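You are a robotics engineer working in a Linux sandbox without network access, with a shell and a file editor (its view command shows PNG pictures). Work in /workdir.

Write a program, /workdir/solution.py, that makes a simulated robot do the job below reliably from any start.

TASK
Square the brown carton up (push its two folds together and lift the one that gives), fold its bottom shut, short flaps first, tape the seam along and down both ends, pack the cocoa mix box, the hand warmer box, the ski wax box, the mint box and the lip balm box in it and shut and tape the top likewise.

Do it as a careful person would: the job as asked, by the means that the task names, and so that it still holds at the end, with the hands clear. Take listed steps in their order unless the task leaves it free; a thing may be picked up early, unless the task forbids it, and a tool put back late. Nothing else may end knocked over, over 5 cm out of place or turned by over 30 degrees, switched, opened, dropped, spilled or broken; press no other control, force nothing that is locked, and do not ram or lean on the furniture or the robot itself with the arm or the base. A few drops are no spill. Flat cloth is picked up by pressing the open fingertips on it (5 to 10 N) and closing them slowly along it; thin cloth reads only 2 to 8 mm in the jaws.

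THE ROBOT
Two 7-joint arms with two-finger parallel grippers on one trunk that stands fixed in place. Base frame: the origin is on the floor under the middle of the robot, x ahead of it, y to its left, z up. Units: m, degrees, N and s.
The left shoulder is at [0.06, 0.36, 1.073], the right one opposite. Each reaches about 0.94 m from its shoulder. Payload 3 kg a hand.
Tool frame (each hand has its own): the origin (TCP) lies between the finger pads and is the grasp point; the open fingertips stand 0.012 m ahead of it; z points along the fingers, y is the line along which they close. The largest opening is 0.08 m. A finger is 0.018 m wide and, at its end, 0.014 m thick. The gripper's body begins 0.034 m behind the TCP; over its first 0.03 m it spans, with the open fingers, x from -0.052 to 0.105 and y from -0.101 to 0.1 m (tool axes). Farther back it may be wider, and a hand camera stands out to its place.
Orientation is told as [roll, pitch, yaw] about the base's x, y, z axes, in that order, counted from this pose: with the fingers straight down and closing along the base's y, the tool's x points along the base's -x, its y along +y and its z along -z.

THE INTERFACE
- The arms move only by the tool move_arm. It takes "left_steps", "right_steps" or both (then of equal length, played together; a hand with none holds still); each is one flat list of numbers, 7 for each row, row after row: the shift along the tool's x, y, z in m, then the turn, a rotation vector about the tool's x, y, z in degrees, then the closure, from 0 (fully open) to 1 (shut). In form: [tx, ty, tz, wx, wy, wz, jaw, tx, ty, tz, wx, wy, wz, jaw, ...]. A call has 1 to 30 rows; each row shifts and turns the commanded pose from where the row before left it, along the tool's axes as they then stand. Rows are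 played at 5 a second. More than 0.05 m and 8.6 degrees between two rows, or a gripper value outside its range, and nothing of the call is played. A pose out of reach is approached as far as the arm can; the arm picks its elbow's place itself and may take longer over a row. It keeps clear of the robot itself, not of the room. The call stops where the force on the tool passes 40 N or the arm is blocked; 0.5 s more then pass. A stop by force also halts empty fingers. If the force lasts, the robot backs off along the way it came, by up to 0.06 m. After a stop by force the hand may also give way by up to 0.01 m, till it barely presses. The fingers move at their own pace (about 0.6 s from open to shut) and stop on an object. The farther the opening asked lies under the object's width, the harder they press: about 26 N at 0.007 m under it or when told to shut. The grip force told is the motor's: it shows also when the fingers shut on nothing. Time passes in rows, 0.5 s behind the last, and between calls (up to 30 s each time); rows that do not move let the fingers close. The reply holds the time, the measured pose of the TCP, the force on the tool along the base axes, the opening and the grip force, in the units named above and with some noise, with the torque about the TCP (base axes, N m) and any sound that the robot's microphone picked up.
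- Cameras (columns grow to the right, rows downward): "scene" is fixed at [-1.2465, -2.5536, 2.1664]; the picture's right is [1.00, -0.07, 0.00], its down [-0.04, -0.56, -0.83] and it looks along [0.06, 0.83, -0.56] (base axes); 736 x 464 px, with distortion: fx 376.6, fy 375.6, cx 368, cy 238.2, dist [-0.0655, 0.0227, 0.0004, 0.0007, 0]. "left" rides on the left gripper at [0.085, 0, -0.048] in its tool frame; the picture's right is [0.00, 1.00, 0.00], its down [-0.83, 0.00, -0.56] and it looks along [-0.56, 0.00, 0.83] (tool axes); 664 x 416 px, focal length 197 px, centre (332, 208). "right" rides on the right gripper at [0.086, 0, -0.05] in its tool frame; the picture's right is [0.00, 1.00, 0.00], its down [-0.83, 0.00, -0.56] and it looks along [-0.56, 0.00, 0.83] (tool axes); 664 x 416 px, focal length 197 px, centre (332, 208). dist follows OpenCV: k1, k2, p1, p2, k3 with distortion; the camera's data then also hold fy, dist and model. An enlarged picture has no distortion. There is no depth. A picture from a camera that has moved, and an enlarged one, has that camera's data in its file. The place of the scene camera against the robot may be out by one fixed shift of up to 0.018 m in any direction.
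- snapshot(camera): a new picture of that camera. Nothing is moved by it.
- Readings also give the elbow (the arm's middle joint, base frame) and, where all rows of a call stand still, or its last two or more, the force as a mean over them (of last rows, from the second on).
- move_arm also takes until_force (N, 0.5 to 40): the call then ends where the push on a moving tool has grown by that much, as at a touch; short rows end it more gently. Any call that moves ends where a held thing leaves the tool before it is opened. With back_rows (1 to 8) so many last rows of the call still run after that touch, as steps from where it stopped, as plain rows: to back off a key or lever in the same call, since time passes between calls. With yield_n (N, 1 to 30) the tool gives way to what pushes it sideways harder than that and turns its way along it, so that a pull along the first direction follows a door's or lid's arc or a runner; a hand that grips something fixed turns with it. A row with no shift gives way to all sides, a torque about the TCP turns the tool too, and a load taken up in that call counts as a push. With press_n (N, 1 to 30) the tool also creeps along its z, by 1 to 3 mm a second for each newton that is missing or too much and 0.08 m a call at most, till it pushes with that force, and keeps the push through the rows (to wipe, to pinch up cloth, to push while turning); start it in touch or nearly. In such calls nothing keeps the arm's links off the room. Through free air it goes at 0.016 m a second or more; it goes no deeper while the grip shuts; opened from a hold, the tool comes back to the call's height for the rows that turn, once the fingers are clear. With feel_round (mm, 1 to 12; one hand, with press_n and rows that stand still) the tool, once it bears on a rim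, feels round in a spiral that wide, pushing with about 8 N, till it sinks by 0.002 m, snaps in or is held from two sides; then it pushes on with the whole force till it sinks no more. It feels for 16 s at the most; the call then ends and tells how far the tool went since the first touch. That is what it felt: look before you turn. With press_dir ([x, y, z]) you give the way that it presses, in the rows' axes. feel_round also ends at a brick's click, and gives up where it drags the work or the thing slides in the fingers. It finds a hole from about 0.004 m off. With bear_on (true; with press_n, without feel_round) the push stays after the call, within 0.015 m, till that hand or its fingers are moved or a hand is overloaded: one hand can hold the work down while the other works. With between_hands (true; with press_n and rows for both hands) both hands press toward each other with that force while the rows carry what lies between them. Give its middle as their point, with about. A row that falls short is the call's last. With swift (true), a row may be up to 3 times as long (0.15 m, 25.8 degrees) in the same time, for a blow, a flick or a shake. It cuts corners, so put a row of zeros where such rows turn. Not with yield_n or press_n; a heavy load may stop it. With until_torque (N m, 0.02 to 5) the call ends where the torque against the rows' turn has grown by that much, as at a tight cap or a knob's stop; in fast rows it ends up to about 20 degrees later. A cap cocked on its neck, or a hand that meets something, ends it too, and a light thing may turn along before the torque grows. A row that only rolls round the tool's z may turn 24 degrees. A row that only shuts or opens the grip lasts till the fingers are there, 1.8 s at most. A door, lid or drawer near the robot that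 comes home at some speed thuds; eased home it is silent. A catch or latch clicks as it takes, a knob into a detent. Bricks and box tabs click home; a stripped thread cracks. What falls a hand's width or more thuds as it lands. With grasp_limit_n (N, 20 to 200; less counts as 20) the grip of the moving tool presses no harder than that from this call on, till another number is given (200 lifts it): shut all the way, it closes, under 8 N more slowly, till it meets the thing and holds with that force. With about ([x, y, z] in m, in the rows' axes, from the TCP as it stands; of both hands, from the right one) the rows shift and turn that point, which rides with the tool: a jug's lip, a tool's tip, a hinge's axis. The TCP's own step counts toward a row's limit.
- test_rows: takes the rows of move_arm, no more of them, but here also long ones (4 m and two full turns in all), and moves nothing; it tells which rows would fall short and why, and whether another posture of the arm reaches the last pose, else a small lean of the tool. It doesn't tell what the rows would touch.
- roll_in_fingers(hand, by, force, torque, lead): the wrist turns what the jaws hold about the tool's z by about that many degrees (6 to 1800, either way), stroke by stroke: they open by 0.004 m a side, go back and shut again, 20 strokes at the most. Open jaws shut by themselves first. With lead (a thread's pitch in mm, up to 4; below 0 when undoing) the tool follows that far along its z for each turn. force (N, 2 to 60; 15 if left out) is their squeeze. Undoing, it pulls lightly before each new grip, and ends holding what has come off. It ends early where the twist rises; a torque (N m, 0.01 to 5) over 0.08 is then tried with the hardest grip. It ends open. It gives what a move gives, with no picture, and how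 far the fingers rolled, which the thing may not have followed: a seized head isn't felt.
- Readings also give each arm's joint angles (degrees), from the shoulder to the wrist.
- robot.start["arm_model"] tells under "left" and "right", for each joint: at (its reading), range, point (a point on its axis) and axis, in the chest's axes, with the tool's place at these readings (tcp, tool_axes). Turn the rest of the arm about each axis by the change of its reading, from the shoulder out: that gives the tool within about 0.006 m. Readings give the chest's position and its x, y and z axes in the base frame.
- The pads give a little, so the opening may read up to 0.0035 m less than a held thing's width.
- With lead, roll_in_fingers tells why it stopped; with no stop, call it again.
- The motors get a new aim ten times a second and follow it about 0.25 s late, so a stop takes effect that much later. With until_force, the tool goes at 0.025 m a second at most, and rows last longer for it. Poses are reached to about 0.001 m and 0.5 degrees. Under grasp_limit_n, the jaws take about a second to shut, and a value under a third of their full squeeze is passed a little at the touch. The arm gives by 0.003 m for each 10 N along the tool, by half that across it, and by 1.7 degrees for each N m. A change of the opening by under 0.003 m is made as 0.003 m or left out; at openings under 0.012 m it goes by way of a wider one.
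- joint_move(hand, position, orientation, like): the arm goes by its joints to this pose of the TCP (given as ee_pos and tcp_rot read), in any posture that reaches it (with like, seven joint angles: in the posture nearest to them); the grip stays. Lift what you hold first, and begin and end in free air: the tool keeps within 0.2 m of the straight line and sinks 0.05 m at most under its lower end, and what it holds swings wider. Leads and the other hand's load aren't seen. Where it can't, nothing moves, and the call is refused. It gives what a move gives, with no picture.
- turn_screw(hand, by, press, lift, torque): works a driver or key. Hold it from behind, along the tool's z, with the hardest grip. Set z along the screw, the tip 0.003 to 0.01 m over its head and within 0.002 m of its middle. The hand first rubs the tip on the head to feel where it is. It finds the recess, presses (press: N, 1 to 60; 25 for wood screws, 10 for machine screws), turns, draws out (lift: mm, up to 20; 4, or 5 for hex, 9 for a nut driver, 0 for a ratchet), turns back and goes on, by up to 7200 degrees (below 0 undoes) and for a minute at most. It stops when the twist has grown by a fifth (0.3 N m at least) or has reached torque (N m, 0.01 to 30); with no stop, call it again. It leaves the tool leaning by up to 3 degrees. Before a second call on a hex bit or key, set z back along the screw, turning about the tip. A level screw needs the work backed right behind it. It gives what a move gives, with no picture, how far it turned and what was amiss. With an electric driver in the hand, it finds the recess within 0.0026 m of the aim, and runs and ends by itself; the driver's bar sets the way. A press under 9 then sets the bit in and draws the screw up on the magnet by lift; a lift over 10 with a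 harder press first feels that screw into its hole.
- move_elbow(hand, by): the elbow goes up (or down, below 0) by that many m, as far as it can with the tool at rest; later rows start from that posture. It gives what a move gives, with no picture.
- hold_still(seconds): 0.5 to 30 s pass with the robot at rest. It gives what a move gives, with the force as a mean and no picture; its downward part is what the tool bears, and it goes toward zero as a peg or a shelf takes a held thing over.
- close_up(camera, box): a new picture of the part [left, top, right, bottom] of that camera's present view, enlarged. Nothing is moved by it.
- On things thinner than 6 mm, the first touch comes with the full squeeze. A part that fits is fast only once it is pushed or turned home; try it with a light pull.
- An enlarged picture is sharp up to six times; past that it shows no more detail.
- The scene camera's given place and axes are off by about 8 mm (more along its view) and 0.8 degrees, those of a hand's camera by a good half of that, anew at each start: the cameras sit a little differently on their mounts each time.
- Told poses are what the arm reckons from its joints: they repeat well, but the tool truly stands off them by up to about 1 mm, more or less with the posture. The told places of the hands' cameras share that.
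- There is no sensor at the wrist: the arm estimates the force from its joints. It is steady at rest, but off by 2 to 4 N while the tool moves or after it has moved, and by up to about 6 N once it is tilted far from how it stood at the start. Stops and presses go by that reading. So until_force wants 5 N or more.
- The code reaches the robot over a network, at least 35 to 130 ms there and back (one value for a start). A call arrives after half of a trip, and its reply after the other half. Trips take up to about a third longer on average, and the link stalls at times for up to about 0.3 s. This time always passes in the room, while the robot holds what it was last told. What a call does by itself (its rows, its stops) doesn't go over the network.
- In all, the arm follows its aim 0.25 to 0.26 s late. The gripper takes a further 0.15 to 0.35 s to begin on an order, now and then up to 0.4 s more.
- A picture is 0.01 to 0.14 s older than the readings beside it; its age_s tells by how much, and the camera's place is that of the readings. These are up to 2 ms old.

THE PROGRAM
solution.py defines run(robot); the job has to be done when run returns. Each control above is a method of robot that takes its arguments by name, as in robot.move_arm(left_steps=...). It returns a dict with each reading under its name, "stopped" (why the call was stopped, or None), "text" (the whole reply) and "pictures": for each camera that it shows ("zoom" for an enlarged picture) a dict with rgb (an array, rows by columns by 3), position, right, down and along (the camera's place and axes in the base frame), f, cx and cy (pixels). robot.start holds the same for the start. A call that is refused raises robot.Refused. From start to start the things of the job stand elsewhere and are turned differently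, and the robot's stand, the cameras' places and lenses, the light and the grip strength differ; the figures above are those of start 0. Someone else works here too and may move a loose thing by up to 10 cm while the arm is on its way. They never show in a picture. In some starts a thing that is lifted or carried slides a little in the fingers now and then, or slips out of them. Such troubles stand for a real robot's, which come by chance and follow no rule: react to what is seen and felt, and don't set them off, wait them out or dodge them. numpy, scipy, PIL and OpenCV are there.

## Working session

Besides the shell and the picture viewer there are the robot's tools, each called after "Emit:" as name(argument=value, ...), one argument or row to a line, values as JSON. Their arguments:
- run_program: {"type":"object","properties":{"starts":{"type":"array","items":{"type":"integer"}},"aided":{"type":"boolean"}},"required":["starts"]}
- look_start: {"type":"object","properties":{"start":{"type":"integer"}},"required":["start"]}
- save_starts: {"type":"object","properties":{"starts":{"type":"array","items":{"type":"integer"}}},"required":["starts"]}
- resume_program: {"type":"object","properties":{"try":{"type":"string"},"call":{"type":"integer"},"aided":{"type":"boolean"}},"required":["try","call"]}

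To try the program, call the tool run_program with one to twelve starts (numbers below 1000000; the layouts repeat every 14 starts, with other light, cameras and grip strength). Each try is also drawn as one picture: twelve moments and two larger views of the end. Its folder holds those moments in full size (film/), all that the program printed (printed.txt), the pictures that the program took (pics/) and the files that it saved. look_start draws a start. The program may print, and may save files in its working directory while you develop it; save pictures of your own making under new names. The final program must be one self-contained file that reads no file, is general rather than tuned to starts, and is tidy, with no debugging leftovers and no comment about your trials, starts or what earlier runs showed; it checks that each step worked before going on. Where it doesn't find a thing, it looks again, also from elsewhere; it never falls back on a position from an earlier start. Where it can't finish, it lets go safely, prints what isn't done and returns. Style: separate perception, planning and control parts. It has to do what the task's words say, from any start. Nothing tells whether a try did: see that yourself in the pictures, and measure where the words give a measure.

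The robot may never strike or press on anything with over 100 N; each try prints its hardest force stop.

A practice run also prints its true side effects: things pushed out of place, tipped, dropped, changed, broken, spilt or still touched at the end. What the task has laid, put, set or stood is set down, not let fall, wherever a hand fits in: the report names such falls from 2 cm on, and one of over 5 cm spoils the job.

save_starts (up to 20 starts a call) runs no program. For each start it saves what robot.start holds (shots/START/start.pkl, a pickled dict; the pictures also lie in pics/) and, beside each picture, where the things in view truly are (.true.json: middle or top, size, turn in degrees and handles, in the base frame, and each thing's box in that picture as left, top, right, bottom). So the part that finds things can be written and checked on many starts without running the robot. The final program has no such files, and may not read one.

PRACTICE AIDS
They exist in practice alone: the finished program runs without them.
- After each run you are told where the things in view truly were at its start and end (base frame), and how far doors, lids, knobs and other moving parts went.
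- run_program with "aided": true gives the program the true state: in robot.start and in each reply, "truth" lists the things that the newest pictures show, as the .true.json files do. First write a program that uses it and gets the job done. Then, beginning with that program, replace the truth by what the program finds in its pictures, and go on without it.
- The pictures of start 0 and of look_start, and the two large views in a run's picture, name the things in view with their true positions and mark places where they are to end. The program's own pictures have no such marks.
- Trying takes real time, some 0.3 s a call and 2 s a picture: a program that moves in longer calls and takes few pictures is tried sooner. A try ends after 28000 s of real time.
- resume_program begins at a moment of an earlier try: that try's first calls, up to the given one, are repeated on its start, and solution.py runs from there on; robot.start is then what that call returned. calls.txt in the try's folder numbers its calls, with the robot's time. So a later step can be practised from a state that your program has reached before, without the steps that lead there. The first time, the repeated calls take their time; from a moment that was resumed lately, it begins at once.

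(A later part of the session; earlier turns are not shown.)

```bash
cd /workdir; cat src/4_planning.py | head -420
```

```text
# ======================================================================================
# Planning: paths are lists of hand poses, by hand
# ======================================================================================

SHOULDER = np.array([0.06, 0.36, 1.073])
USUAL_TABLE = 0.75  # a table's height, until it has been measured
WORK_PLACE = (0.66, -0.06)  # where both arms can work on the carton
WORK_YAW = -15.0
WORK_AREA = ((0.555, 0.92), (-0.5, 0.42))  # x and y within which boxes may be laid
GUN_PLACE = (0.7, -0.42)  # where the right hand can get at the gun from all sides
SPREAD = -68.0  # about where the long flaps stay once they have been spread

SEAM_END = INNER_LENGTH / 2 + CARD
TAPE_DOWN = 0.046  # how far the tape runs down the end walls: nearly to their middle
FAR_SLOPE, NEAR_SLOPE = 106.0, 3.0  # of the gun on these walls
CUTTING_SLOPE = 50.0
GUN_GRIP = Pose((-0.171, HANDLE.pose.p[1], -0.006), tool(pitch=14))  # in the gun's frame
GUN_READY = (0.1, 0.09, 90.0, -0.25)  # the key at which the gun comes and goes

# Two stacks of boxes, askew so that the fingers find room: middle and yaw in the carton.
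FAR_STACK, NEAR_STACK = (0.043, -0.008, 27.0), (-0.046, 0.013, 207.0)
STACKS = dict(zip(GOODS, (FAR_STACK, FAR_STACK, NEAR_STACK, NEAR_STACK, NEAR_STACK)))
FLOOR, RIM = 2 * CARD - 0.001, LONG_HINGE + SHORT_HINGE - 0.002  # inside, over the table
PICK_PLAY, RELEASE_PLAY = 0.022, 0.008  # of the jaws round a box
GRASP_DEPTH = 0.004  # of the TCP under a box's top


def placed(frame, paths):
    return {hand: [frame @ pose for pose in path] for hand, path in paths.items()}


def part(paths, start, stop=None):
    return {hand: path[start:stop] for hand, path in paths.items()}


def work_pose(table):
    return level(*WORK_PLACE, table, WORK_YAW)


# ---- Reach and ways through free air ----

def wrist_twist(hand, orientation):
    """The twist of an orientation, within the turn that this hand's last joint has."""
    return nearest(swing_and_twist(orientation)[1], -45 * SIDE[hand])


def toward_shoulder(hand, point):
    return unit((SHOULDER * (1, SIDE[hand], 1) - point) * (1, 1, 0))


def shoulder_and_wrist(hand, pose):
    shoulder, fingers = SHOULDER * (1, SIDE[hand], 1), pose.R[:, 2]
    aside = unit(np.cross(fingers, np.cross(shoulder - pose.p, fingers)))
    return shoulder, pose.p - 0.207 * fingers + 0.088 * aside


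def in_reach(hand, pose):
    shoulder, wrist = shoulder_and_wrist(hand, pose)
    heading = -toward_shoulder(hand, pose @ (-0.207 * Z))
    last_joint = SIDE[hand] * (wrist_twist(hand, pose.R) - bearing(heading))
    outward = pose.R[:, 2] @ heading  # the wrist cannot bend far up close to the robot
    return outward < np.linalg.norm(wrist - shoulder) < 0.712 and -203 < last_joint < 112


def forearm_points(hand, pose):
    """About where the underside of the forearm is."""
    shoulder, wrist = shoulder_and_wrist(hand, pose)
    along = unit(shoulder + 0.15 * Z - wrist)
    grid = np.mgrid[-0.03:0.25:0.02, -0.12:0.125:0.01].reshape(2, -1).T
    return wrist + grid @ (along, unit(np.cross(along, Z))) - 0.055 * Z


def transit(scene, starts, twists, goals, load=None):
    """Up, across and down again, as low as is safe. A load is given in the tool frame."""
    ends = {hand: (swing_and_twist(starts[hand].R)[0], swing_and_twist(goal.R)[0],
                   twists[hand], wrist_twist(hand, goal.R)) for hand, goal in goals.items()}
    count = 1 + int(max(max(starts[hand].apart(goals[hand])[0] / 0.035,
                            np.hypot(np.linalg.norm(s1 - s0), t1 - t0) / 7)
                        for hand, (s0, s1, t0, t1) in ends.items()))
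    blocks = scene.blocks(without=[load.name] if load else [])
    carried = [block.surface(0.02) for block in load.blocks()] if load else []
    paths = {}
    for hand, (s0, s1, t0, t1) in ends.items():
        start, goal = starts[hand], goals[hand]
        gap = start.gap if goal.gap is None else goal.gap
        way = [Pose(start.p + k * (goal.p - start.p),
                    turn(s0 + k * (s1 - s0)) @ tool(t0 + k * (t1 - t0)), gap)
               for k in np.linspace(0, 1, count + 1)]
        clouds = [np.vstack([hand_points(pose), *(pose @ c for c in carried)]) for pose in way]
        for floor in scene.table + np.arange(0.075, 0.3, 0.025):
            lifts = [max(floor - cloud[:, 2].min(), 0) * Z for cloud in clouds]
            if clearance(np.vstack([c + up for c, up in zip(clouds, lifts)]), blocks) > 0.025:
                break
        way = [pose + up for pose, up in zip(way, lifts)]
        paths[hand] = [way[0].with_gap(None), *way[1:], goal]
    return paths


def rising(hand, pose, table):
    """For a hand that is down at the work: just off it, and well above it."""
    rise = min(table + 0.26 - hand_points(pose)[:, 2].min(), 0.2)
    if rise <= 0:
        return []
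    inward = toward_shoulder(hand, pose.p)
    above = [pose + ((rise + 0.02) * Z + back * inward) for back in (0, 0.02, 0.04, 0.06, -0.04)]
    return [pose + 0.02 * Z, next((pose for pose in above if in_reach(hand, pose)), above[0])]


def parked(hand, table):
    return Pose((0.56, WORK_PLACE[1] + 0.34 * SIDE[hand], table + 0.34), tool(), FULL_GAP)


def carton_viewpoints(carton):
    """Both hands above the carton, one to each side of it."""
    frame = level(*carton.pose.p, WORK_YAW / 2)
    return {hand: frame @ Pose((-0.07, 0.17 * side, 0.35), tool(0, -4, -12 * side), FULL_GAP)
            for hand, side in SIDE.items()}


def lookouts(scene):
    """One after another, poses of both hands from which to look over the table."""
    if scene.carton:
        yield carton_viewpoints(scene.carton)
    for x, y, yaw in ((0.58, 0.36, 0), (0.72, 0.3, 50), (0.76, 0.2, 100)):
        yield {hand: Pose((x, WORK_PLACE[1] + side * y, scene.table + 0.33),
                          tool(-side * yaw), FULL_GAP) for hand, side in SIDE.items()}


# ---- Squaring the carton up and turning it over ----

def at_folds(carton, opening, lift, left_tilt, right_tilt, play, shift=0.0):
    """Both hands' fingers at the two folds of the carton, with some play. It is opened by an
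    angle, and its lower long wall is lifted about the crease that stays on the table."""
    crease = np.array([0, INNER_WIDTH / 2 * sin(carton.skew) - 0.109 + shift, 0.003])
    left = crease + 0.222 * (Y * cos(lift) + Z * sin(lift))
    right = crease + 0.151 * (Z * sin(opening - lift) - Y * cos(opening - lift))
    across = unit(left - right)
    left = Pose(left + play * across, turn(-left_tilt * X)) @ Pose((0, 0.012, 0.012), tool(-90))
    right = (Pose(right + (0.003 - play) * across, turn(right_tilt * X))
             @ Pose((0, -0.004, 0.0095), tool(-90)))
    return {"left": carton.pose @ left.with_gap(0.04), "right": carton.pose @ right.with_gap(0.04)}


def squaring(carton):
    """The stages: down beside the folds and push them together; lift the one that gives and
    fold past square; ease back to square; leave. Also gives the result."""
    def follow(keys):
        keys = np.array(keys)
        steps = [at_folds(carton, *(a + (b - a) * k / 4))
                 for a, b in zip(keys, keys[1:]) for k in range(1, 5)]
        return {hand: [step[hand] for step in steps] for hand in SIDE}

    now, across = 90 - carton.skew, carton.pose.R @ Y
    beside, pushed = (at_folds(carton, now, 0, 0, 20, play) for play in (0.011, -0.003))
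    keys = [(15, 0, 0, 20, -0.005), (30, 0, 0, 20, -0.005), (50, 0, 0, 15, -0.004),
            (70, 14, 15, 20, 0), (90, 25, 28, 22, 0), (120, 40, 35, 25, 0), (133, 48, 42, 32, 0)]
    together = {hand: [beside[hand] + 0.08 * Z, beside[hand], pushed[hand]] for hand in SIDE}
    over = follow([(now, 0, 0, 20, -0.003), *(key for key in keys if key[0] > now + 8)])
    back = follow([(133, 48, 42, 32, 0, 0), (133, 48, 42, 32, 0, 0.06), (120, 52, 32, 36, 0, 0.06),
                   (105, 58, 14, 42, 0, 0.06), (92, 66, 0, 48, 0, 0.06), (84, 74, 0, 54, 0, 0.06)])
    left, right = back["left"][-1], back["right"][-1]
    back["left"] += [left] * 8
    back["right"] += [right + -0.002 * k * across for k in range(1, 9)]
    leave = {"left": [left + 0.04 * across, left + 0.08 * across],
             "right": [right + (0.02 * Z - 0.04 * across), right + (0.12 * Z - 0.07 * across)]}
    squared = Carton(carton.pose + across * (INNER_WIDTH / 2 * sin(carton.skew) - 0.092), "lying", -15)
    return (together, over, back, leave), squared


def wall_grip(frame, spot, roll, slant, reach):
    """Both hands' fingertips on the long walls, each at reach from the carton's middle."""
    up = turn(roll * Y) @ Z
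    poses = {}
    for hand, side in SIDE.items():
        fingers = -side * Y * cos(slant) - up * sin(slant)
        back = up * cos(slant) - side * Y * sin(slant)
        axes = np.column_stack([back, np.cross(fingers, back), fingers])
        out = reach + TIP * cos(slant) + FINGER_HALF * sin(slant)
        poses[hand] = frame @ Pose(np.add(spot, side * out * Y), axes, 0.06)
    return poses


def carrying(carton, result, tip, lift, spot, roll, slants):
    """Grip the carton by its long walls, lift it, tip it away from the robot by an angle and
    set it down as the result. Gives the stages with their step lengths, and that result."""
    touch = INNER_WIDTH / 2 + CARD
    squeeze = touch - 0.0095
    start, end = carton.middle, result.middle
    raised, over = start + lift * Z, end + (start.p[2] + lift - end.p[2]) * Z
    leaning = 0.1 * abs(sin(carton.skew))  # walls that lean are set straight by the grip
    end = end @ Pose(0.001 * Z, turn(tip * Y))

    def grips(frames, reach, shares):
        poses = [wall_grip(frame, spot, roll, np.interp(share, (0, 1), slants), reach)
                 for frame, share in zip(frames, shares)]
        return {hand: [pose[hand] for pose in poses] for hand in SIDE}

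    shares = np.linspace(0, 1, 11)
    swing = [raised.toward(over, k) @ Pose(R=turn(tip * k * Y)) for k in shares]
    stages = [(grips([start + 0.03 * Z], touch + leaning + 0.045, [0]), 0.02),
              (grips([start], touch + leaning + 0.012, [0]), 0.012),
              (grips([start], touch, [0]), 0.004),
              (grips([start], squeeze, [0]), 0.002),
              (grips(swing, squeeze, shares), 0.015),
              (grips([end], squeeze, [1]), 0.008),
              (grips([end], touch + 0.02, [1]), 0.004),
              (grips([end + 0.05 * Z], touch + 0.07, [1]), 0.02)]
    return stages, result


def turning_over(carton):
    """A quarter turn away from the robot, ending at the work place."""
    flaps, place = 90.0 * (carton.flaps > 45), work_pose(carton.pose.p[2])
    lift = place.p[2] + 0.19 - carton.middle.p[2]
    if carton.stance == "standing":
        lying = Carton(place @ Pose(0.015 * X), "lying", 0, flaps)
        return carrying(carton, lying, 90, lift, (-0.035, 0, 0.012), -45, (8, 8))
    spot, slants = ((-0.033, 0, 0.04), (8, 15)) if flaps.max() > 45 else ((0, 0, 0.055), (5, 8))
    standing = Carton(place, "standing", 0, np.roll(flaps, 4))
    return carrying(carton, standing, 90, lift, spot, -85, slants)


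def centring(carton):
    """A standing carton that has strayed is brought back to the work place."""
    centred = replace(carton, pose=work_pose(carton.pose.p[2]))
    return carrying(carton, centred, 0, 0.008, (0, 0, 0.03), 5, (15, 15))


# ---- Folding the flaps of the upper end ----

def long_hinge(side):
    return np.array([0, side * (INNER_WIDTH + CARD) / 2, LONG_HINGE]), -side * Y


def short_hinge(side):
    return np.array([side * (INNER_LENGTH + CARD) / 2, 0, SHORT_HINGE]), -side * X


def on_flap(hinge, angle, radius, orientation, gap, face=1, finger=0):
    """The pose in which the fingers (or just one, by its side) bear on a flap at a radius
    from its hinge: on its outer face, or with face -1 on its inner one."""
    point, inward = hinge
    along = Z * cos(angle) + inward * sin(angle)
    normal = face * (Z * sin(angle) - inward * cos(angle))
    points = finger_points(gap)
    if finger:
        points = points[points[:, 1] * finger > 0]
    tip = points[points[:, 2] > TIP - 1e-4].mean(axis=0)
    points = (points - tip) @ orientation.T
    sunk = (points[radius + points @ along < FLAP] @ normal).min()
    return Pose(point + radius * along + (CARD / 2 - sunk) * normal - orientation @ tip,
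                orientation, gap)


def spreading(carton):
    """Each hand straddles a long flap and bends it outward, to make room for the hands."""
    keys = [(0, 30, 0.055), (-15, 30, 0.055), (-30, 30, 0.055), (-45, 25, 0.052), (-60, 20, 0.05),
            (-75, 10, 0.045), (-90, 0, 0.04), (-105, 0, 0.04), (-120, 0, 0.04), (-130, 0, 0.04)]
    paths = {}
    for (hand, side), now in zip(SIDE.items(), carton.flaps[LONG_FLAPS]):
        def at(angle, lean, radius):
            return on_flap(long_hinge(side), angle, radius, tool(roll=-side * lean), FULL_GAP,
                           face=-1, finger=-side)
        way = [at(*key) for key in keys]
        entry = way[0] + -side * (0.008 + FLAP * sin(max(now, 0))) * Y
        paths[hand] = [entry + (0, 0.02 * side, 0.08), entry + 0.05 * Z, entry, *way,
                       way[-1] + 0.12 * Z]
    return placed(carton.middle, paths)


def folding_short(carton):
    """The left hand, leaning back under the right arm, folds the near short flap, and the
    right hand the far one."""
    keys = [(0, 0.055), (15, 0.055), (30, 0.055), (45, 0.052), (60, 0.048), (75, 0.04),
            (90, 0.036), (108, 0.036)]
    paths = {}
    for hand, end, pitch, now in (("left", -1, 41, carton.flaps[NEAR]),
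                                  ("right", 1, 0, carton.flaps[FAR])):
        way = [on_flap(short_hinge(end), angle, radius, tool(pitch=pitch), 0.02)
               for angle, radius in keys]
        entry = way[0] + end * (0.012 - FLAP * sin(min(now, 0))) * X
        paths[hand] = [entry + 0.07 * Z, entry, *way, way[-1] + 0.1 * Z]
    return placed(carton.middle, paths)


def holding_short(carton):
    """The right hand's open fingers hold both short flaps down: over, down, and away."""
    down = Pose((0, -0.02, SHORT_HINGE + CARD / 2 + TIP - 0.004),
                turn(8 * X) @ tool(90), FULL_GAP)
    way = [down + 0.075 * Z, down, down + (0, -0.01, 0.085), down + (0, -0.15, 0.1)]
    return placed(carton.middle, {"right": way})


def folding_long(carton, hand):
    """Shut fingers come under a spread long flap, fold it and press it down; then away."""
    side = SIDE[hand]
    keys = np.array([(-90, 48, 0.064), (-60, 55, 0.06), (-15, 55, 0.06), (45, 55, 0.049),
                     (75, 60, 0.044), (100, 60, 0.042)])
    first = np.clip(carton.flaps[LEFT if side > 0 else RIGHT] - 8, -88, -15)
    way = [on_flap(long_hinge(side), angle, np.interp(angle, keys[:, 0], keys[:, 2]),
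                   tool(roll=-side * np.interp(angle, keys[:, 0], keys[:, 1])), 0.0)
           for angle in np.linspace(first, 100, 14)]
    entry = way[0] + 0.035 * side * Y
    path = [entry + (0, 0.02 * side, 0.07), entry, *way, way[-1] + (0, 0.04 * side, 0.06)]
    return placed(carton.middle, {hand: path})


def holding_seam(carton):
    """The left hand's two fingers shut both long flaps at the seam's near end."""
    top = np.array([-0.075, 0, LONG_HINGE + CARD / 2 + TIP * cos(40) + FINGER_HALF * sin(40)])
    keys = ((0.1, 0.08), (0.045, 0.08), (0.03, 0.07), (0.015, 0.06), (0.005, 0.055),
            (-0.008, 0.055))
    way = [Pose(top + height * Z, tool(pitch=40), gap) for height, gap in keys]
    return placed(carton.middle, {"left": way})


def holding_beside_seam(carton):
    """From there the left hand goes over to holding the carton beside the seam, with its
    fingers far apart so that it cannot turn; then away."""
    start = carton.middle.inverse() @ holding_seam(carton)["left"][-1]
    down = Pose((0, 0.052, start.p[2]), tool(-90, 40), FULL_GAP)
    way = [start + (-0.01, 0, 0.05), start + (0, 0.12, 0.06), down + (-0.04, 0.07, 0.05),
           down + 0.025 * Z, down, down + (0, 0.03, 0.08)]
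    return placed(carton.middle, {"left": way})


# ---- Taping ----

def taking_gun(gun):
    """Down over the handle, forward until a finger butts against the roll, and on down until
    the hand rests on the handle. Both contacts keep the gun from turning in the jaws."""
    keys = ((-0.009, 0.08, 0.048), (-0.009, 0.005, 0.048), (-0.009, 0.005, 0.028),
            (0.004, 0.005, 0.028), (0.004, -0.008, 0.028))
    return {"right": [gun.pose @ (GUN_GRIP + (x, 0, z)).with_gap(gap) for x, z, gap in keys]}


def gun_at(carton, along, height, slope, aside=0.0):
    """The gun's pose for a key: its roller's place along the seam and over it, its slope.

    The roller lays tape while the gun stands at 10 to 125 degrees to a face; at about 135
    the blade cuts.
    """
    return carton.middle @ Pose((along, aside, LONG_HINGE + CARD / 2 + height),
                                turn(slope * Y) @ turn(90 * X))


def to_far_wall():
    return [(SEAM_END + 0.03, 0.04, 95), (SEAM_END + 0.026, -TAPE_DOWN, FAR_SLOPE),
            (SEAM_END + ROLLER_RADIUS + 0.008, -TAPE_DOWN, FAR_SLOPE)]


def over_far_edge():
    """From the top of the far wall round its edge, to just over the seam."""
    arc = [(SEAM_END - 0.002 + 0.014 * cos(angle), 0.014 * sin(angle) - 0.002, FAR_SLOPE - angle / 5)
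           for angle in (10, 40, 70)]
    return [*arc, (SEAM_END - 0.008, ROLLER_RADIUS + 0.006, 85)]


def along_seam(height):
    """At the height at which the roller presses: the far half, and the near half with the
    way round the edge to just before the near wall."""
    arc = [(0.002 - SEAM_END - 0.014 * sin(angle), (height + 0.002) * cos(angle) - 0.002,
            48 - angle / 4) for angle in (0, 25, 50, 75)]
    return ([(SEAM_END - 0.04, height, 75), (SEAM_END - 0.09, height, 75)],
            [(0.06 - SEAM_END, height, 65), (0.01 - SEAM_END, height, 52), *arc,
             (-SEAM_END - ROLLER_RADIUS - 0.006, -0.008, NEAR_SLOPE)])


def from_near_wall():
    back, slope = -SEAM_END - 0.045, CUTTING_SLOPE
    return [(back, -TAPE_DOWN, slope), (back, 0.07, slope), (0, 0.07, 75), GUN_READY]


# ---- Packing: all in the frame of the carton ----

def slots(packed, name):
    """The places where a box would lie firm and under the rim, the usual one first. Each is
    the pose of the middle of its underside, with x pointing to the nearer end wall."""
    size = np.array(GOODS[name][1])
    usual_x, usual_y, usual_yaw = STACKS[name]
    others = np.vstack([skin(box, 0.005) for box in packed.values()] or [[0, 0, -1]])
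    steps = product(np.arange(-0.12, 0.121, 0.006), np.arange(-0.048, 0.05, 0.006),
                    (0, -27, -54, 27, 63))
    for dx, dy, dyaw in sorted(steps, key=lambda step: np.hypot(*step[:2]) + abs(step[2]) / 2000):
        x = usual_x + dx
        floor = level(x, usual_y + dy, FLOOR, nearest(usual_yaw + dyaw, 180 * (x < 0), 180))
        if (np.abs(floor @ (CUBE * size))[:, :2] > (INNER_LENGTH / 2, INNER_WIDTH / 2)).any():
            continue
        points = floor.inverse() @ others
        under = points[(np.abs(points[:, :2]) < size[:2] / 2 + 0.001).all(axis=1)]
        height = under[:, 2].max(initial=0)
        support = under[under[:, 2] > height - 0.005, :2]
        firm = height == 0 or min(*support.max(axis=0), *-support.min(axis=0)) > 0.008
        if firm and FLOOR + height + size[2] < RIM:
            yield floor + height * Z


def setting_down(packed, slot, held):
    """The best pose in which to let go of a box that is held at a pose in the tool frame,
    and how far it would then still be above its slot.

    The hand is wider than the carton and stops at its rim. A box that has to go deeper is
    therefore tilted, so that one end touches down, and settles about that edge.
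    """
    length, width, height = held.size
    panels = Carton(Pose(), "standing").bent([4, 5, 6, 7], 90).blocks()
    walls = panels[:4] + [panels[4 + number] for number in SHORT_FLAPS]
    others = [box.blocks()[0] for box in packed.values()]
    beside = [block for block in others if block.corners()[:, 2].max() > slot.p[2] + 0.006]
    points = skin(held)
    options = [(np.inf, None, np.inf)]
    for pitch in (10, 5, 15, 0, 20):
        box = Pose(R=tool(pitch=pitch)) @ held.pose
        end = -1 if box.R[2, 0] > 0 else 1
        edge = box @ (end * length / 2, 0, -height / 2)
        pose = slot @ Pose(end * length / 2 * X - edge, tool(pitch=pitch), width + RELEASE_PLAY)
        if clearance(pose @ points, walls + beside) < 0.001:
            continue
        cloud = hand_points(pose)
        for short in np.arange(-0.002, 0.02, 0.002):
```

```bash
cd /workdir; cat src/2_shapes.py; sed -n 420,700p src/4_planning.py
```

```text
# ======================================================================================
# Shapes: the hand and the things of the job
# ======================================================================================

FULL_GAP = 0.08
TIP = 0.012  # the fingertips stand this far ahead of the TCP
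FINGER_HALF = 0.009
PALM = [  # the hand's body, rear block, camera, its bracket and the wrist; with a point spacing
    (Block.spanning((-0.02, 0.02), (-0.102, 0.102), (-0.1, -0.034)), 0.011),
    (Block.spanning((-0.055, -0.02), (-0.016, 0.016), (-0.083, -0.047)), 0.012),
    (Block(Pose((0.0935, 0, -0.0688), turn(-25 * Y)), (0.028, 0.044, 0.025)), 0.012),
    (Block.spanning((0.02, 0.08), (-0.016, 0.016), (-0.09, -0.064)), 0.016),
    (Block.spanning((-0.05, 0.05), (-0.055, 0.055), (-0.26, -0.11)), 0.04)]

CARD = 0.004
INNER_LENGTH, INNER_WIDTH = 0.2195, 0.1505
LONG_HINGE, SHORT_HINGE = 0.0505, 0.047  # from the carton's middle, along its tube
FLAP = 0.076
FLAT_SKEW = 88.0
LEFT, RIGHT, FAR, NEAR = range(4)  # the flaps of the upper end of a standing carton
LONG_FLAPS, SHORT_FLAPS = [LEFT, RIGHT], [FAR, NEAR]

GOODS = {  # in packing order
    "cocoa mix box": ("blue", (0.105, 0.052, 0.036)),
    "hand warmer box": ("orange", (0.100, 0.052, 0.036)),
    "ski wax box": ("yellow", (0.095, 0.045, 0.028)),
    "mint box": ("green", (0.080, 0.046, 0.024)),
    "lip balm box": ("red", (0.075, 0.040, 0.022)),
}

GUN_AXIS_HEIGHT = 0.029  # of the gun's middle plane when it lies on the table
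ROLLER_RADIUS = 0.012
ROLL = [Block(level(-0.106, 0.0595, 0, yaw), (0.106, 0.0211, 0.048))  # bars that make up a disc
        for yaw in np.arange(0, 180, 22.5)]
ROLLER = [Block(level(yaw=yaw), (0.0235, 0.0097, 0.048)) for yaw in range(0, 180, 45)]
SIDE_PLATE = [Block(level(x, y, -0.028, yaw), (length, width, 0.002)) for x, y, yaw, length, width in (
    (-0.125, 0.045, 0, 0.114, 0.066), (-0.089, 0.013, -9, 0.184, 0.028), (-0.047, 0.033, -40, 0.105, 0.03))]
HANDLE = Block.spanning((-0.295, -0.163), (0.0215, 0.0435), (-0.015, 0.015))
HANDLE_END = np.array([-0.275, 0.0325, 0])  # where the gun can swing clear of the palm
GUN_HEAD = Block.spanning((-0.165, 0.012), (-0.012, 0.113), (-0.029, 0.029))


def finger_points(gap):
    """Points along the edges of both fingers, in the tool frame."""
    points = []
    for back in np.linspace(0, 0.046, 13):
        thickness = np.interp(back, [0.015, 0.032], [0.0145, 0.0265])
        half = FINGER_HALF + back / 30
        points += [(x * half, y * (gap / 2 + outer), TIP - back)
                   for x, y, outer in product((-1, 1), (-1, 1), (0, thickness))]
    return np.array(points)


@lru_cache(maxsize=None)
def palm_points():
    return np.vstack([block.surface(spacing) for block, spacing in PALM])


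def hand_blocks(pose):
    fingers = [Block.spanning((-half, half), side * (pose.gap / 2 + np.array(across)), along)
               for side in (1, -1) for half, across, along in (
                   (0.01, (-0.001, 0.017), (-0.008, TIP + 0.001)), (0.012, (0, 0.03), (-0.04, -0.008)))]
    return [block.placed(pose) for block in fingers + [block for block, _ in PALM]]


def hand_pose(reading, hand):
    angles = Rotation.from_euler("xyz", reading[hand + "_tcp_rot"], degrees=True)
    return Pose(reading[hand + "_ee_pos"], angles.as_matrix() @ DOWN,
                min(reading[hand + "_grip_width"], FULL_GAP))


def hand_points(pose):
    return pose @ np.vstack([finger_points(pose.gap), palm_points()])


@dataclass(frozen=True)
class Box:
    """One of the goods. Its pose is that of its middle, with x along its length."""
    name: str
    pose: Pose

    @property
    def size(self):
        return np.array(GOODS[self.name][1])

    def lies_flat(self):
        return abs(self.pose.R[2, 2]) > cos(8)

    def upright(self):
        """Its pose if it lay quite flat, with z up."""
        return level(*self.pose.p, self.pose.yaw)

    def blocks(self):
        return [Block(self.pose, self.size)]

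    def bulk(self):
        """The level block on which fingers can bear."""
        return Block(self.upright(), self.size)

    def parts(self):
        return [(GOODS[self.name][0], self.blocks()[0])]


@dataclass(frozen=True)
class Gun:
    """The tape gun. Its pose is that of its roller, with x pointing away from the handle."""
    pose: Pose
    name = "tape gun"

    def lies_flat(self):
        return abs(self.pose.R[2, 2]) > cos(20)

    def blocks(self):
        return [HANDLE.placed(self.pose), GUN_HEAD.placed(self.pose)]

    def bulk(self):
        return Block(Pose(self.pose @ ROLL[0].pose.p), (0.075, 0.075, 0.054))

    def parts(self):
        """The side plate has no colour to go by, but hides much if it lies on top."""
        parts = [("red", HANDLE), *(("tape", bar) for bar in ROLL + ROLLER),
                 *((None, bar) for bar in SIDE_PLATE if self.pose.R[2, 2] < -0.5)]
        return [(colour, block.placed(self.pose)) for colour, block in parts]


@dataclass(frozen=True)
class Carton:
    """The carton. Its pose lies on the table under its middle, x pointing off the robot.

    It is "flat", "lying" on a short wall with its tube along x, or "standing" with its long
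    walls along x. Flaps are 0 in line with their wall and 90 when shut; the first four are
    those of the upper (or farther) end.
    """
    pose: Pose
    stance: str
    skew: float = 0.0
    flaps: np.ndarray = field(default_factory=lambda: np.zeros(8))
    name = "carton"

    @cached_property
    def _panels(self):
        """The long walls, the short walls and the flaps, about the middle."""
        leaning = turn(self.skew * X) @ Z
        long, short, tube = {"flat": (Y, leaning, X), "lying": (leaning, Y, X),
                             "standing": (X, turn(self.skew * Z) @ Y, Z)}[self.stance]
        pairs = ((long, INNER_LENGTH, short, INNER_WIDTH, LONG_HINGE),
                 (short, INNER_WIDTH, long, INNER_LENGTH, SHORT_HINGE))
        walls, flaps = [], [None] * 8
        for index, (pair, side) in enumerate(product(pairs, (1, -1))):
            run, length, other, spacing, hinge = pair
            out = side * unit(other - run * (other @ run))
            middle = side * other * spacing / 2 + out * CARD / 2
            walls.append(Block(Pose(middle, np.column_stack([run, out, tube])),
                               (length, CARD, 2 * hinge)))
            for number, end in ((index, tube), (index + 4, -tube)):
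                along = end * cos(self.flaps[number]) - out * sin(self.flaps[number])
                axes = np.column_stack([run, np.cross(along, run), along])
                flaps[number] = Block(Pose(middle + end * hinge + along * FLAP / 2, axes),
                                      (length - CARD, CARD, FLAP))
        return walls + flaps

    @cached_property
    def middle(self):
        return self.pose + Z * -min(panel.corners()[:, 2].min() for panel in self._panels)

    def blocks(self):
        return [panel.placed(self.middle) for panel in self._panels]

    def parts(self):
        return [("brown", block) for block in self.blocks()]

    def is_open(self):
        """Whether it stands on a shut end, ready to be packed."""
        return self.stance == "standing" and self.flaps[4:].min() > 45

    def bent(self, numbers, angles):
        flaps = self.flaps.copy()
        flaps[numbers] = angles
        return replace(self, flaps=flaps)


@dataclass
class Scene:
    """What is known of the table and of the things on it."""
    table: float
    carton: Carton = None
    gun: Gun = None
    loose: dict = field(default_factory=dict)  # the boxes on the table, by name
    packed: dict = field(default_factory=dict)  # those in the carton, in its frame
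    instead: list = field(default_factory=list)  # other shapes that the carton may be in
    missed: list = field(default_factory=list)  # hand poses that have proved out of reach

    def blocks(self, without=()):
        things = [self.carton, self.gun, *self.loose.values(),
                  *(Box(name, self.carton.pose @ box.pose) for name, box in self.packed.items())]
        return [block for thing in things if thing and thing.name not in without
                for block in thing.blocks()]


        for short in np.arange(-0.002, 0.02, 0.002):
            way = np.vstack([cloud + (short + up) * Z for up in (0, 0.025, 0.05)])
            if clearance(way, walls + others) > 0.004:
                tilt = np.degrees(np.arcsin(abs(box.R[2, 0])))
                options.append((short + tilt * 4e-5, pose + short * Z, short))
                break
    return min(options, key=lambda option: option[0])[1:]


def slot_and_grips(packed, name):
    """A slot for a box, and the hand's poses on it from which it can be set down there."""
    length, width, height = GOODS[name][1]
    choices = [(0, -lean) for lean in (0, -10, 10, -20)]
    choices += [(length / 2 - 0.016, -lean) for lean in (0, 10, 18, 25, 31, 37)]
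    for slot in islice(slots(packed, name), 200):
        ranked = []
        for offset, pitch in choices:
            grip = Pose((offset, 0, height / 2 - GRASP_DEPTH), tool(pitch=pitch), width + PICK_PLAY)
            short = setting_down(packed, slot, Box(name, grip.inverse()))[1]
            if short < 0.012:
                ranked.append((short + 5e-5 * abs(pitch) + 0.02 * offset, grip))
        if ranked:
            return slot, [grip for _, grip in sorted(ranked, key=lambda entry: entry[0])]
    raise Trouble(f"there is no place for the {name} in the carton")


@lru_cache(maxsize=None)
def usual_grips():
    """By name, the grips that the boxes need if all of them go where they usually do."""
    packed, grips = {}, {}
    for name, (_, size) in GOODS.items():
        slot, grips[name] = slot_and_grips(packed, name)
        packed[name] = Box(name, slot + size[2] / 2 * Z)
    return grips


def is_inside(box):
    low, high = np.sort(box.blocks()[0].corners(), axis=0)[[0, -1]]
    return (np.maximum(-low, high) < (SEAM_END + 0.004, INNER_WIDTH / 2 + 0.008, RIM + 0.004)).all()


# ---- Grasping a box ----

def is_free(scene, thing, hand, pose, blocks, margin):
    """Whether a hand can come straight down to a pose at a thing, and stays over the work."""
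    if (not all(in_reach(hand, pose + up * Z) for up in (0, 0.12))
            or any(np.less(pose.apart(other), (0.13, 20)).all() for other in scene.missed)):
        return False
    cloud = np.vstack([hand_points(pose), forearm_points(hand, pose)])
    farthest = max(WORK_AREA[0][1], skin(thing, 1)[:, 0].max() + 0.015)
    return (cloud[:, 2].min() > scene.table + 0.002
            and (cloud[:, 0] - 0.4 * (cloud[:, 2] - scene.table)).max() < farthest
            and all(clearance(cloud + up * Z, blocks) > margin for up in (0, 0.03, 0.06, 0.1)))


def hand_for(point):
    return "left" if point[1] > WORK_PLACE[1] else "right"


def grasp_to_pack(scene, box, grips, margin=0.004):
    """The best free one of these grips: the hand's pose, and the box in its tool frame."""
    if not box.lies_flat():
        return None
    blocks = scene.blocks(without=[box.name])
    for grip, half_turn in product(grips, (0, 180)):
        pose = box.upright() @ level(yaw=half_turn) @ grip
        if is_free(scene, box, hand_for(box.pose.p), pose, blocks, margin):
            return pose, Box(box.name, grip.inverse())
    return None


# ---- Moving a box to where it is out of the way and can be grasped ----

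def any_grasps(scene, box):
    """The free grasps of a box that lies on any face, the plainest first: the hand's pose,
    and the box in its tool frame once the jaws have turned it into line."""
    blocks, options = scene.blocks(without=[box.name]), []
    for frame in QUARTER_TURNS:
        length, width, height = np.abs(box.size @ frame)
        if (box.pose.R @ frame)[2, 2] < 0.7 or width > FULL_GAP - PICK_PLAY:
            continue
        for end, pitch, askew in product((0, 1, -1), range(-45, 46, 15), (0, 13, -13, 25, -25)):
            spot = (end * max(length / 2 - 0.016, 0), 0, height / 2 - GRASP_DEPTH)
            gap = min((width + 2 * FINGER_HALF * abs(sin(askew))) / cos(askew) + PICK_PLAY, FULL_GAP)
            grasp, grip = (Pose(R=frame) @ Pose(spot, tool(yaw, pitch), gap) for yaw in (askew, 0))
            options.append((20 * abs(end) + abs(pitch) + 3 * abs(askew), box.pose @ grasp, grip))
    for _, grasp, grip in sorted(options, key=lambda option: option[0]):
        if (is_free(scene, box, hand_for(box.pose.p), grasp, blocks, 0.005)
                and clearance(grasp @ palm_points(), box.blocks()) > 0.005):
            yield grasp, Box(box.name, grip.inverse())


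def laying_down(scene, hand, held, old, is_good):
    """The hand's pose that lays its box at a good place near its old one, on the same face.
    For a box that does not lie flat, a place is good where it can be pushed over."""
    stance = max(QUARTER_TURNS, key=lambda frame: frame[2] @ old.R[2])
    gap = np.abs(held.pose.R[1]) @ held.size + PICK_PLAY
    blocks = scene.blocks(without=[held.name])
    faces = Block(Pose(), held.size).surface(0.012)
    (near, far), (right, left) = WORK_AREA
    places = [level(x, y, scene.table + np.abs(stance[2]) @ held.size / 2, yaw) @ Pose(R=stance)
              for x in np.arange(near + 0.035, far - 0.08, 0.025)
              for y in np.arange(right, left, 0.025) if hand_for((x, y)) == hand
              for yaw in range(0, 360, 30)]
    grip = held.pose.inverse().with_gap(min(gap, FULL_GAP))
    rise = max(scene.table + 0.003 - hand_points(places[0] @ grip)[:, 2].min(), 0)
    for place in sorted(places, key=lambda pose: np.linalg.norm(pose.p - old.p)):
        box, points, release = Box(held.name, place), place @ faces, place @ grip + rise * Z
        if (points[:, 0].min() > near and in_reach(hand, release)
                and clearance(points, blocks) > 0.02
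                and is_free(scene, box, hand, release, blocks, 0.008)
                and (is_good(box) if box.lies_flat() else toppling(scene, box))):
            return release
    return None


def grasp_to_move(scene, box, is_good):
    """A grasp from which a box can be laid down at a good place, or None."""
    hand = hand_for(box.pose.p)
    return next(((grasp, held) for grasp, held in islice(any_grasps(scene, box), 6)
                 if laying_down(scene, hand, held, grasp @ held.pose, is_good)), None)


def toppling(scene, box):
    """For a box on its side or end: the fingertips' way that pushes it over, or None."""
    if abs(box.pose.R[2, 2]) > sin(8):
        return None
    hand, blocks = hand_for(box.pose.p), scene.blocks(without=[box.name])
    thickness, height = box.size[2], np.abs(box.pose.R[2]) @ box.size
    for pitch, side, half_turn in product((0, 20, -20), (1, -1), (0, 180)):
        heading = bearing(side * box.pose.R[:, 2])
        edge = level(*box.pose.p[:2], scene.table, heading) @ Pose(thickness / 2 * X)
        fallen = Box(box.name, edge @ Pose(R=turn(90 * Y)) @ edge.inverse() @ box.pose)
        fingers = Pose(R=tool(half_turn, pitch), gap=0.02)
        lead = max((fingers @ (x, 0, TIP) for x in (FINGER_HALF, -FINGER_HALF)), key=X.dot)
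        touches = [turn(angle * Y) @ (-thickness, 0, height - 0.009) for angle in range(0, 51, 10)]
        way = [edge @ (fingers + (touch - lead)) for touch in [touches[0] - 0.02 * X, *touches]]
        points = skin(fallen)
        if (clearance(points, blocks) > 0.012 and points[:, 0].min() > WORK_AREA[0][0]
                and points[:, 0].max() < WORK_AREA[0][1]
                and all(is_free(scene, box, hand, pose, blocks, 0.006) for pose in way[::3])):
            return way
    return None


def fingers_on(scene, thing, shift, blocks):
    """A hand's pose with its fingertips on a thing, from which it can go on by a shift."""
    bulk = thing.bulk()
    hand, (length, width, height) = hand_for(bulk.pose.p), bulk.size
    yaws = (90, 270, 60, 120, 240, 300, 0, 180, 30, 150, 210, 330)
    for nearer, pitch, yaw in product((0, width / 2 - 0.008), (0, 20, 30, 40), yaws):
        span = min(length / max(abs(sin(yaw)), 1e-3), width / max(abs(cos(yaw)), 1e-3))
        grip = Pose((height / 2 + TIP * cos(pitch) + FINGER_HALF * sin(pitch)) * Z,
                    tool(yaw, pitch), max(span - 0.048 - nearer, 0.012))
        grip += np.multiply(grip.p - grip @ (FINGER_HALF * (pitch > 0), 0, TIP), (1, 1, 0))
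        pose = bulk.pose @ grip + nearer * toward_shoulder(hand, bulk.pose.p)
        if all(is_free(scene, thing, hand, pose + share * shift, blocks, 0.008)
               for share in (0, 0.5, 1)):
            return pose
    return None


def dragging(scene, thing, can_grasp):
    """For a thing that cannot be grasped: the hand's pose on its top, and the shortest shift
    that takes it well out to where it can be; or None."""
    blocks = scene.blocks(without=[thing.name])
    points, near_end = skin(thing), thing.bulk().corners()[:, 0].min()

    def is_clear(shift):
        """The gun may shove those boxes aside that cannot get to the table's edge by it."""
        way = np.vstack([points + share * shift for share in np.linspace(0, 1, 8)])
        obstacles = [box for box in scene.loose.values() if isinstance(thing, Box)
                     or box.pose.p[0] + shift[0] < WORK_AREA[0][0] + 0.02]
        return all(clearance(way, other.blocks()) > min(clearance(points, other.blocks()) - 0.001, 0.006)
                   for other in (scene.carton, *obstacles) if other.name != thing.name)

    for distance, heading in product((0.03, 0.045, 0.06, 0.09, 0.12, 0.15, 0.2, 0.25), range(0, 360, 10)):
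        shift = distance * turn(heading * Z) @ X
        if (thing.lies_flat() and near_end + shift[0] > WORK_AREA[0][0] and is_clear(shift)
                and all(can_grasp(replace(thing, pose=thing.pose + share * shift))
                        for share in (0.8, 1))):
            pose = fingers_on(scene, thing, shift, blocks)
            if pose:
                return pose, shift
    return None


def packing_scene(scene, name):
    """The table as it will be when a box's turn to be packed has come."""
    carton = Carton(work_pose(scene.table), "standing").bent([4, 5, 6, 7], 90)
    later = list(GOODS)[list(GOODS).index(name):]
    return replace(scene, carton=carton.bent(LONG_FLAPS, SPREAD), packed={},
                   loose={other: box for other, box in scene.loose.items() if other in later})


def needed_room(scene):
    """Points just over the table that the hands and the carton will pass through."""
    clouds = [Block(work_pose(scene.table), (0.3, 0.2, 0.02)).surface(0.015)]
    if scene.carton.stance == "flat":
        for paths in squaring(scene.carton)[0]:
            clouds += [hand_points(pose) for path in paths.values() for pose in path]
    points = np.vstack(clouds)
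    return points[points[:, 2] < scene.table + 0.06]


# ---- Getting a tape gun back that has slipped out of the fingers ----

def can_take(scene, gun):
    """Whether the gun lies so that it can be taken for taping."""
    grasp, blocks = gun.pose @ GUN_GRIP.with_gap(0.048), scene.blocks(without=[gun.name])
    return gun.pose.R[2, 2] > cos(5) and is_free(scene, gun, "right", grasp, blocks, 0.002)


def fetching(scene, gun):
    """The drag that brings the gun to where it can be handled, or at least nearer to that."""
    def is_handy(dragged):
        return can_take(scene, dragged) or hoisting(scene, dragged)

    def gain(dragged):
        before, after = (np.linalg.norm(each.bulk().pose.p[:2] - GUN_PLACE) for each in (gun, dragged))
        return before - after

    return (dragging(scene, gun, is_handy)
            or dragging(scene, gun, lambda dragged: gain(dragged) > 0.1)
            or dragging(scene, gun, lambda dragged: gain(dragged) > 0.03))


def hoisting(scene, gun):
    """The right hand's pose at the end of the handle, and the one above it at which the gun
    hangs from the fingers; or None."""
    end, across = gun.pose @ HANDLE_END, gun.pose.R[:, 1]
    if abs(across[2]) > sin(25):
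        return None
    blocks, down = scene.blocks(without=[gun.name]), unit(across * across[2] - Z)
    end[2] = max(end[2], scene.table + 0.019)
    for pitch, side, share in product((0, 20, -20, 40, -40), (1, -1), (0.7, 0.3, 0)):
        fingers = turn(pitch * across) @ down
        pinch = Pose(end, np.column_stack([side * np.cross(across, fingers), side * across, fingers]), 0.055)
        hanging = pinch + (share * (gun.bulk().pose.p - end) + 0.33 * Z)
        if (in_reach("right", hanging) and is_free(scene, gun, "right", pinch, blocks, 0.004)
                and clearance(pinch @ palm_points(), gun.blocks()) > 0.004):
            return pinch, hanging.with_gap(None)
    return None


def unhoisting(scene, home, side):
    """The way on which the hanging gun is laid on its proper side, near its home. It swings in
    the fingers, whose y lies along its own (side 1) or against it (side -1)."""
    blocks = scene.blocks(without=[Gun.name])
    places = [level(0.8, home.p[1] + aside, home.p[2], yaw)
              for aside in (0, 0.03, -0.03, 0.06, 0.1, 0.15) for yaw in (0, -10, 10)]
    place = max(places, key=lambda pose: min(clearance(skin(Gun(pose)), blocks), 0.03))
    way = []
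    for lean in range(0, 91, 9):  # about the roller's edge, which is drawn along a little
        end = turn((90 - lean) * Y) @ (HANDLE_END + (-ROLLER_RADIUS, 0, GUN_AXIS_HEIGHT))
        edge = (ROLLER_RADIUS + 0.04 * (1 - lean / 90), 0, -GUN_AXIS_HEIGHT)
        way.append(place @ Pose(edge + end, turn((lean / 3 - 30) * Y) @ tool(90 - 90 * side)))
    return [way[0] + 0.05 * Z, way[0] + 0.01 * Z, *way[1:-1], way[-1] + 0.002 * Z]
```

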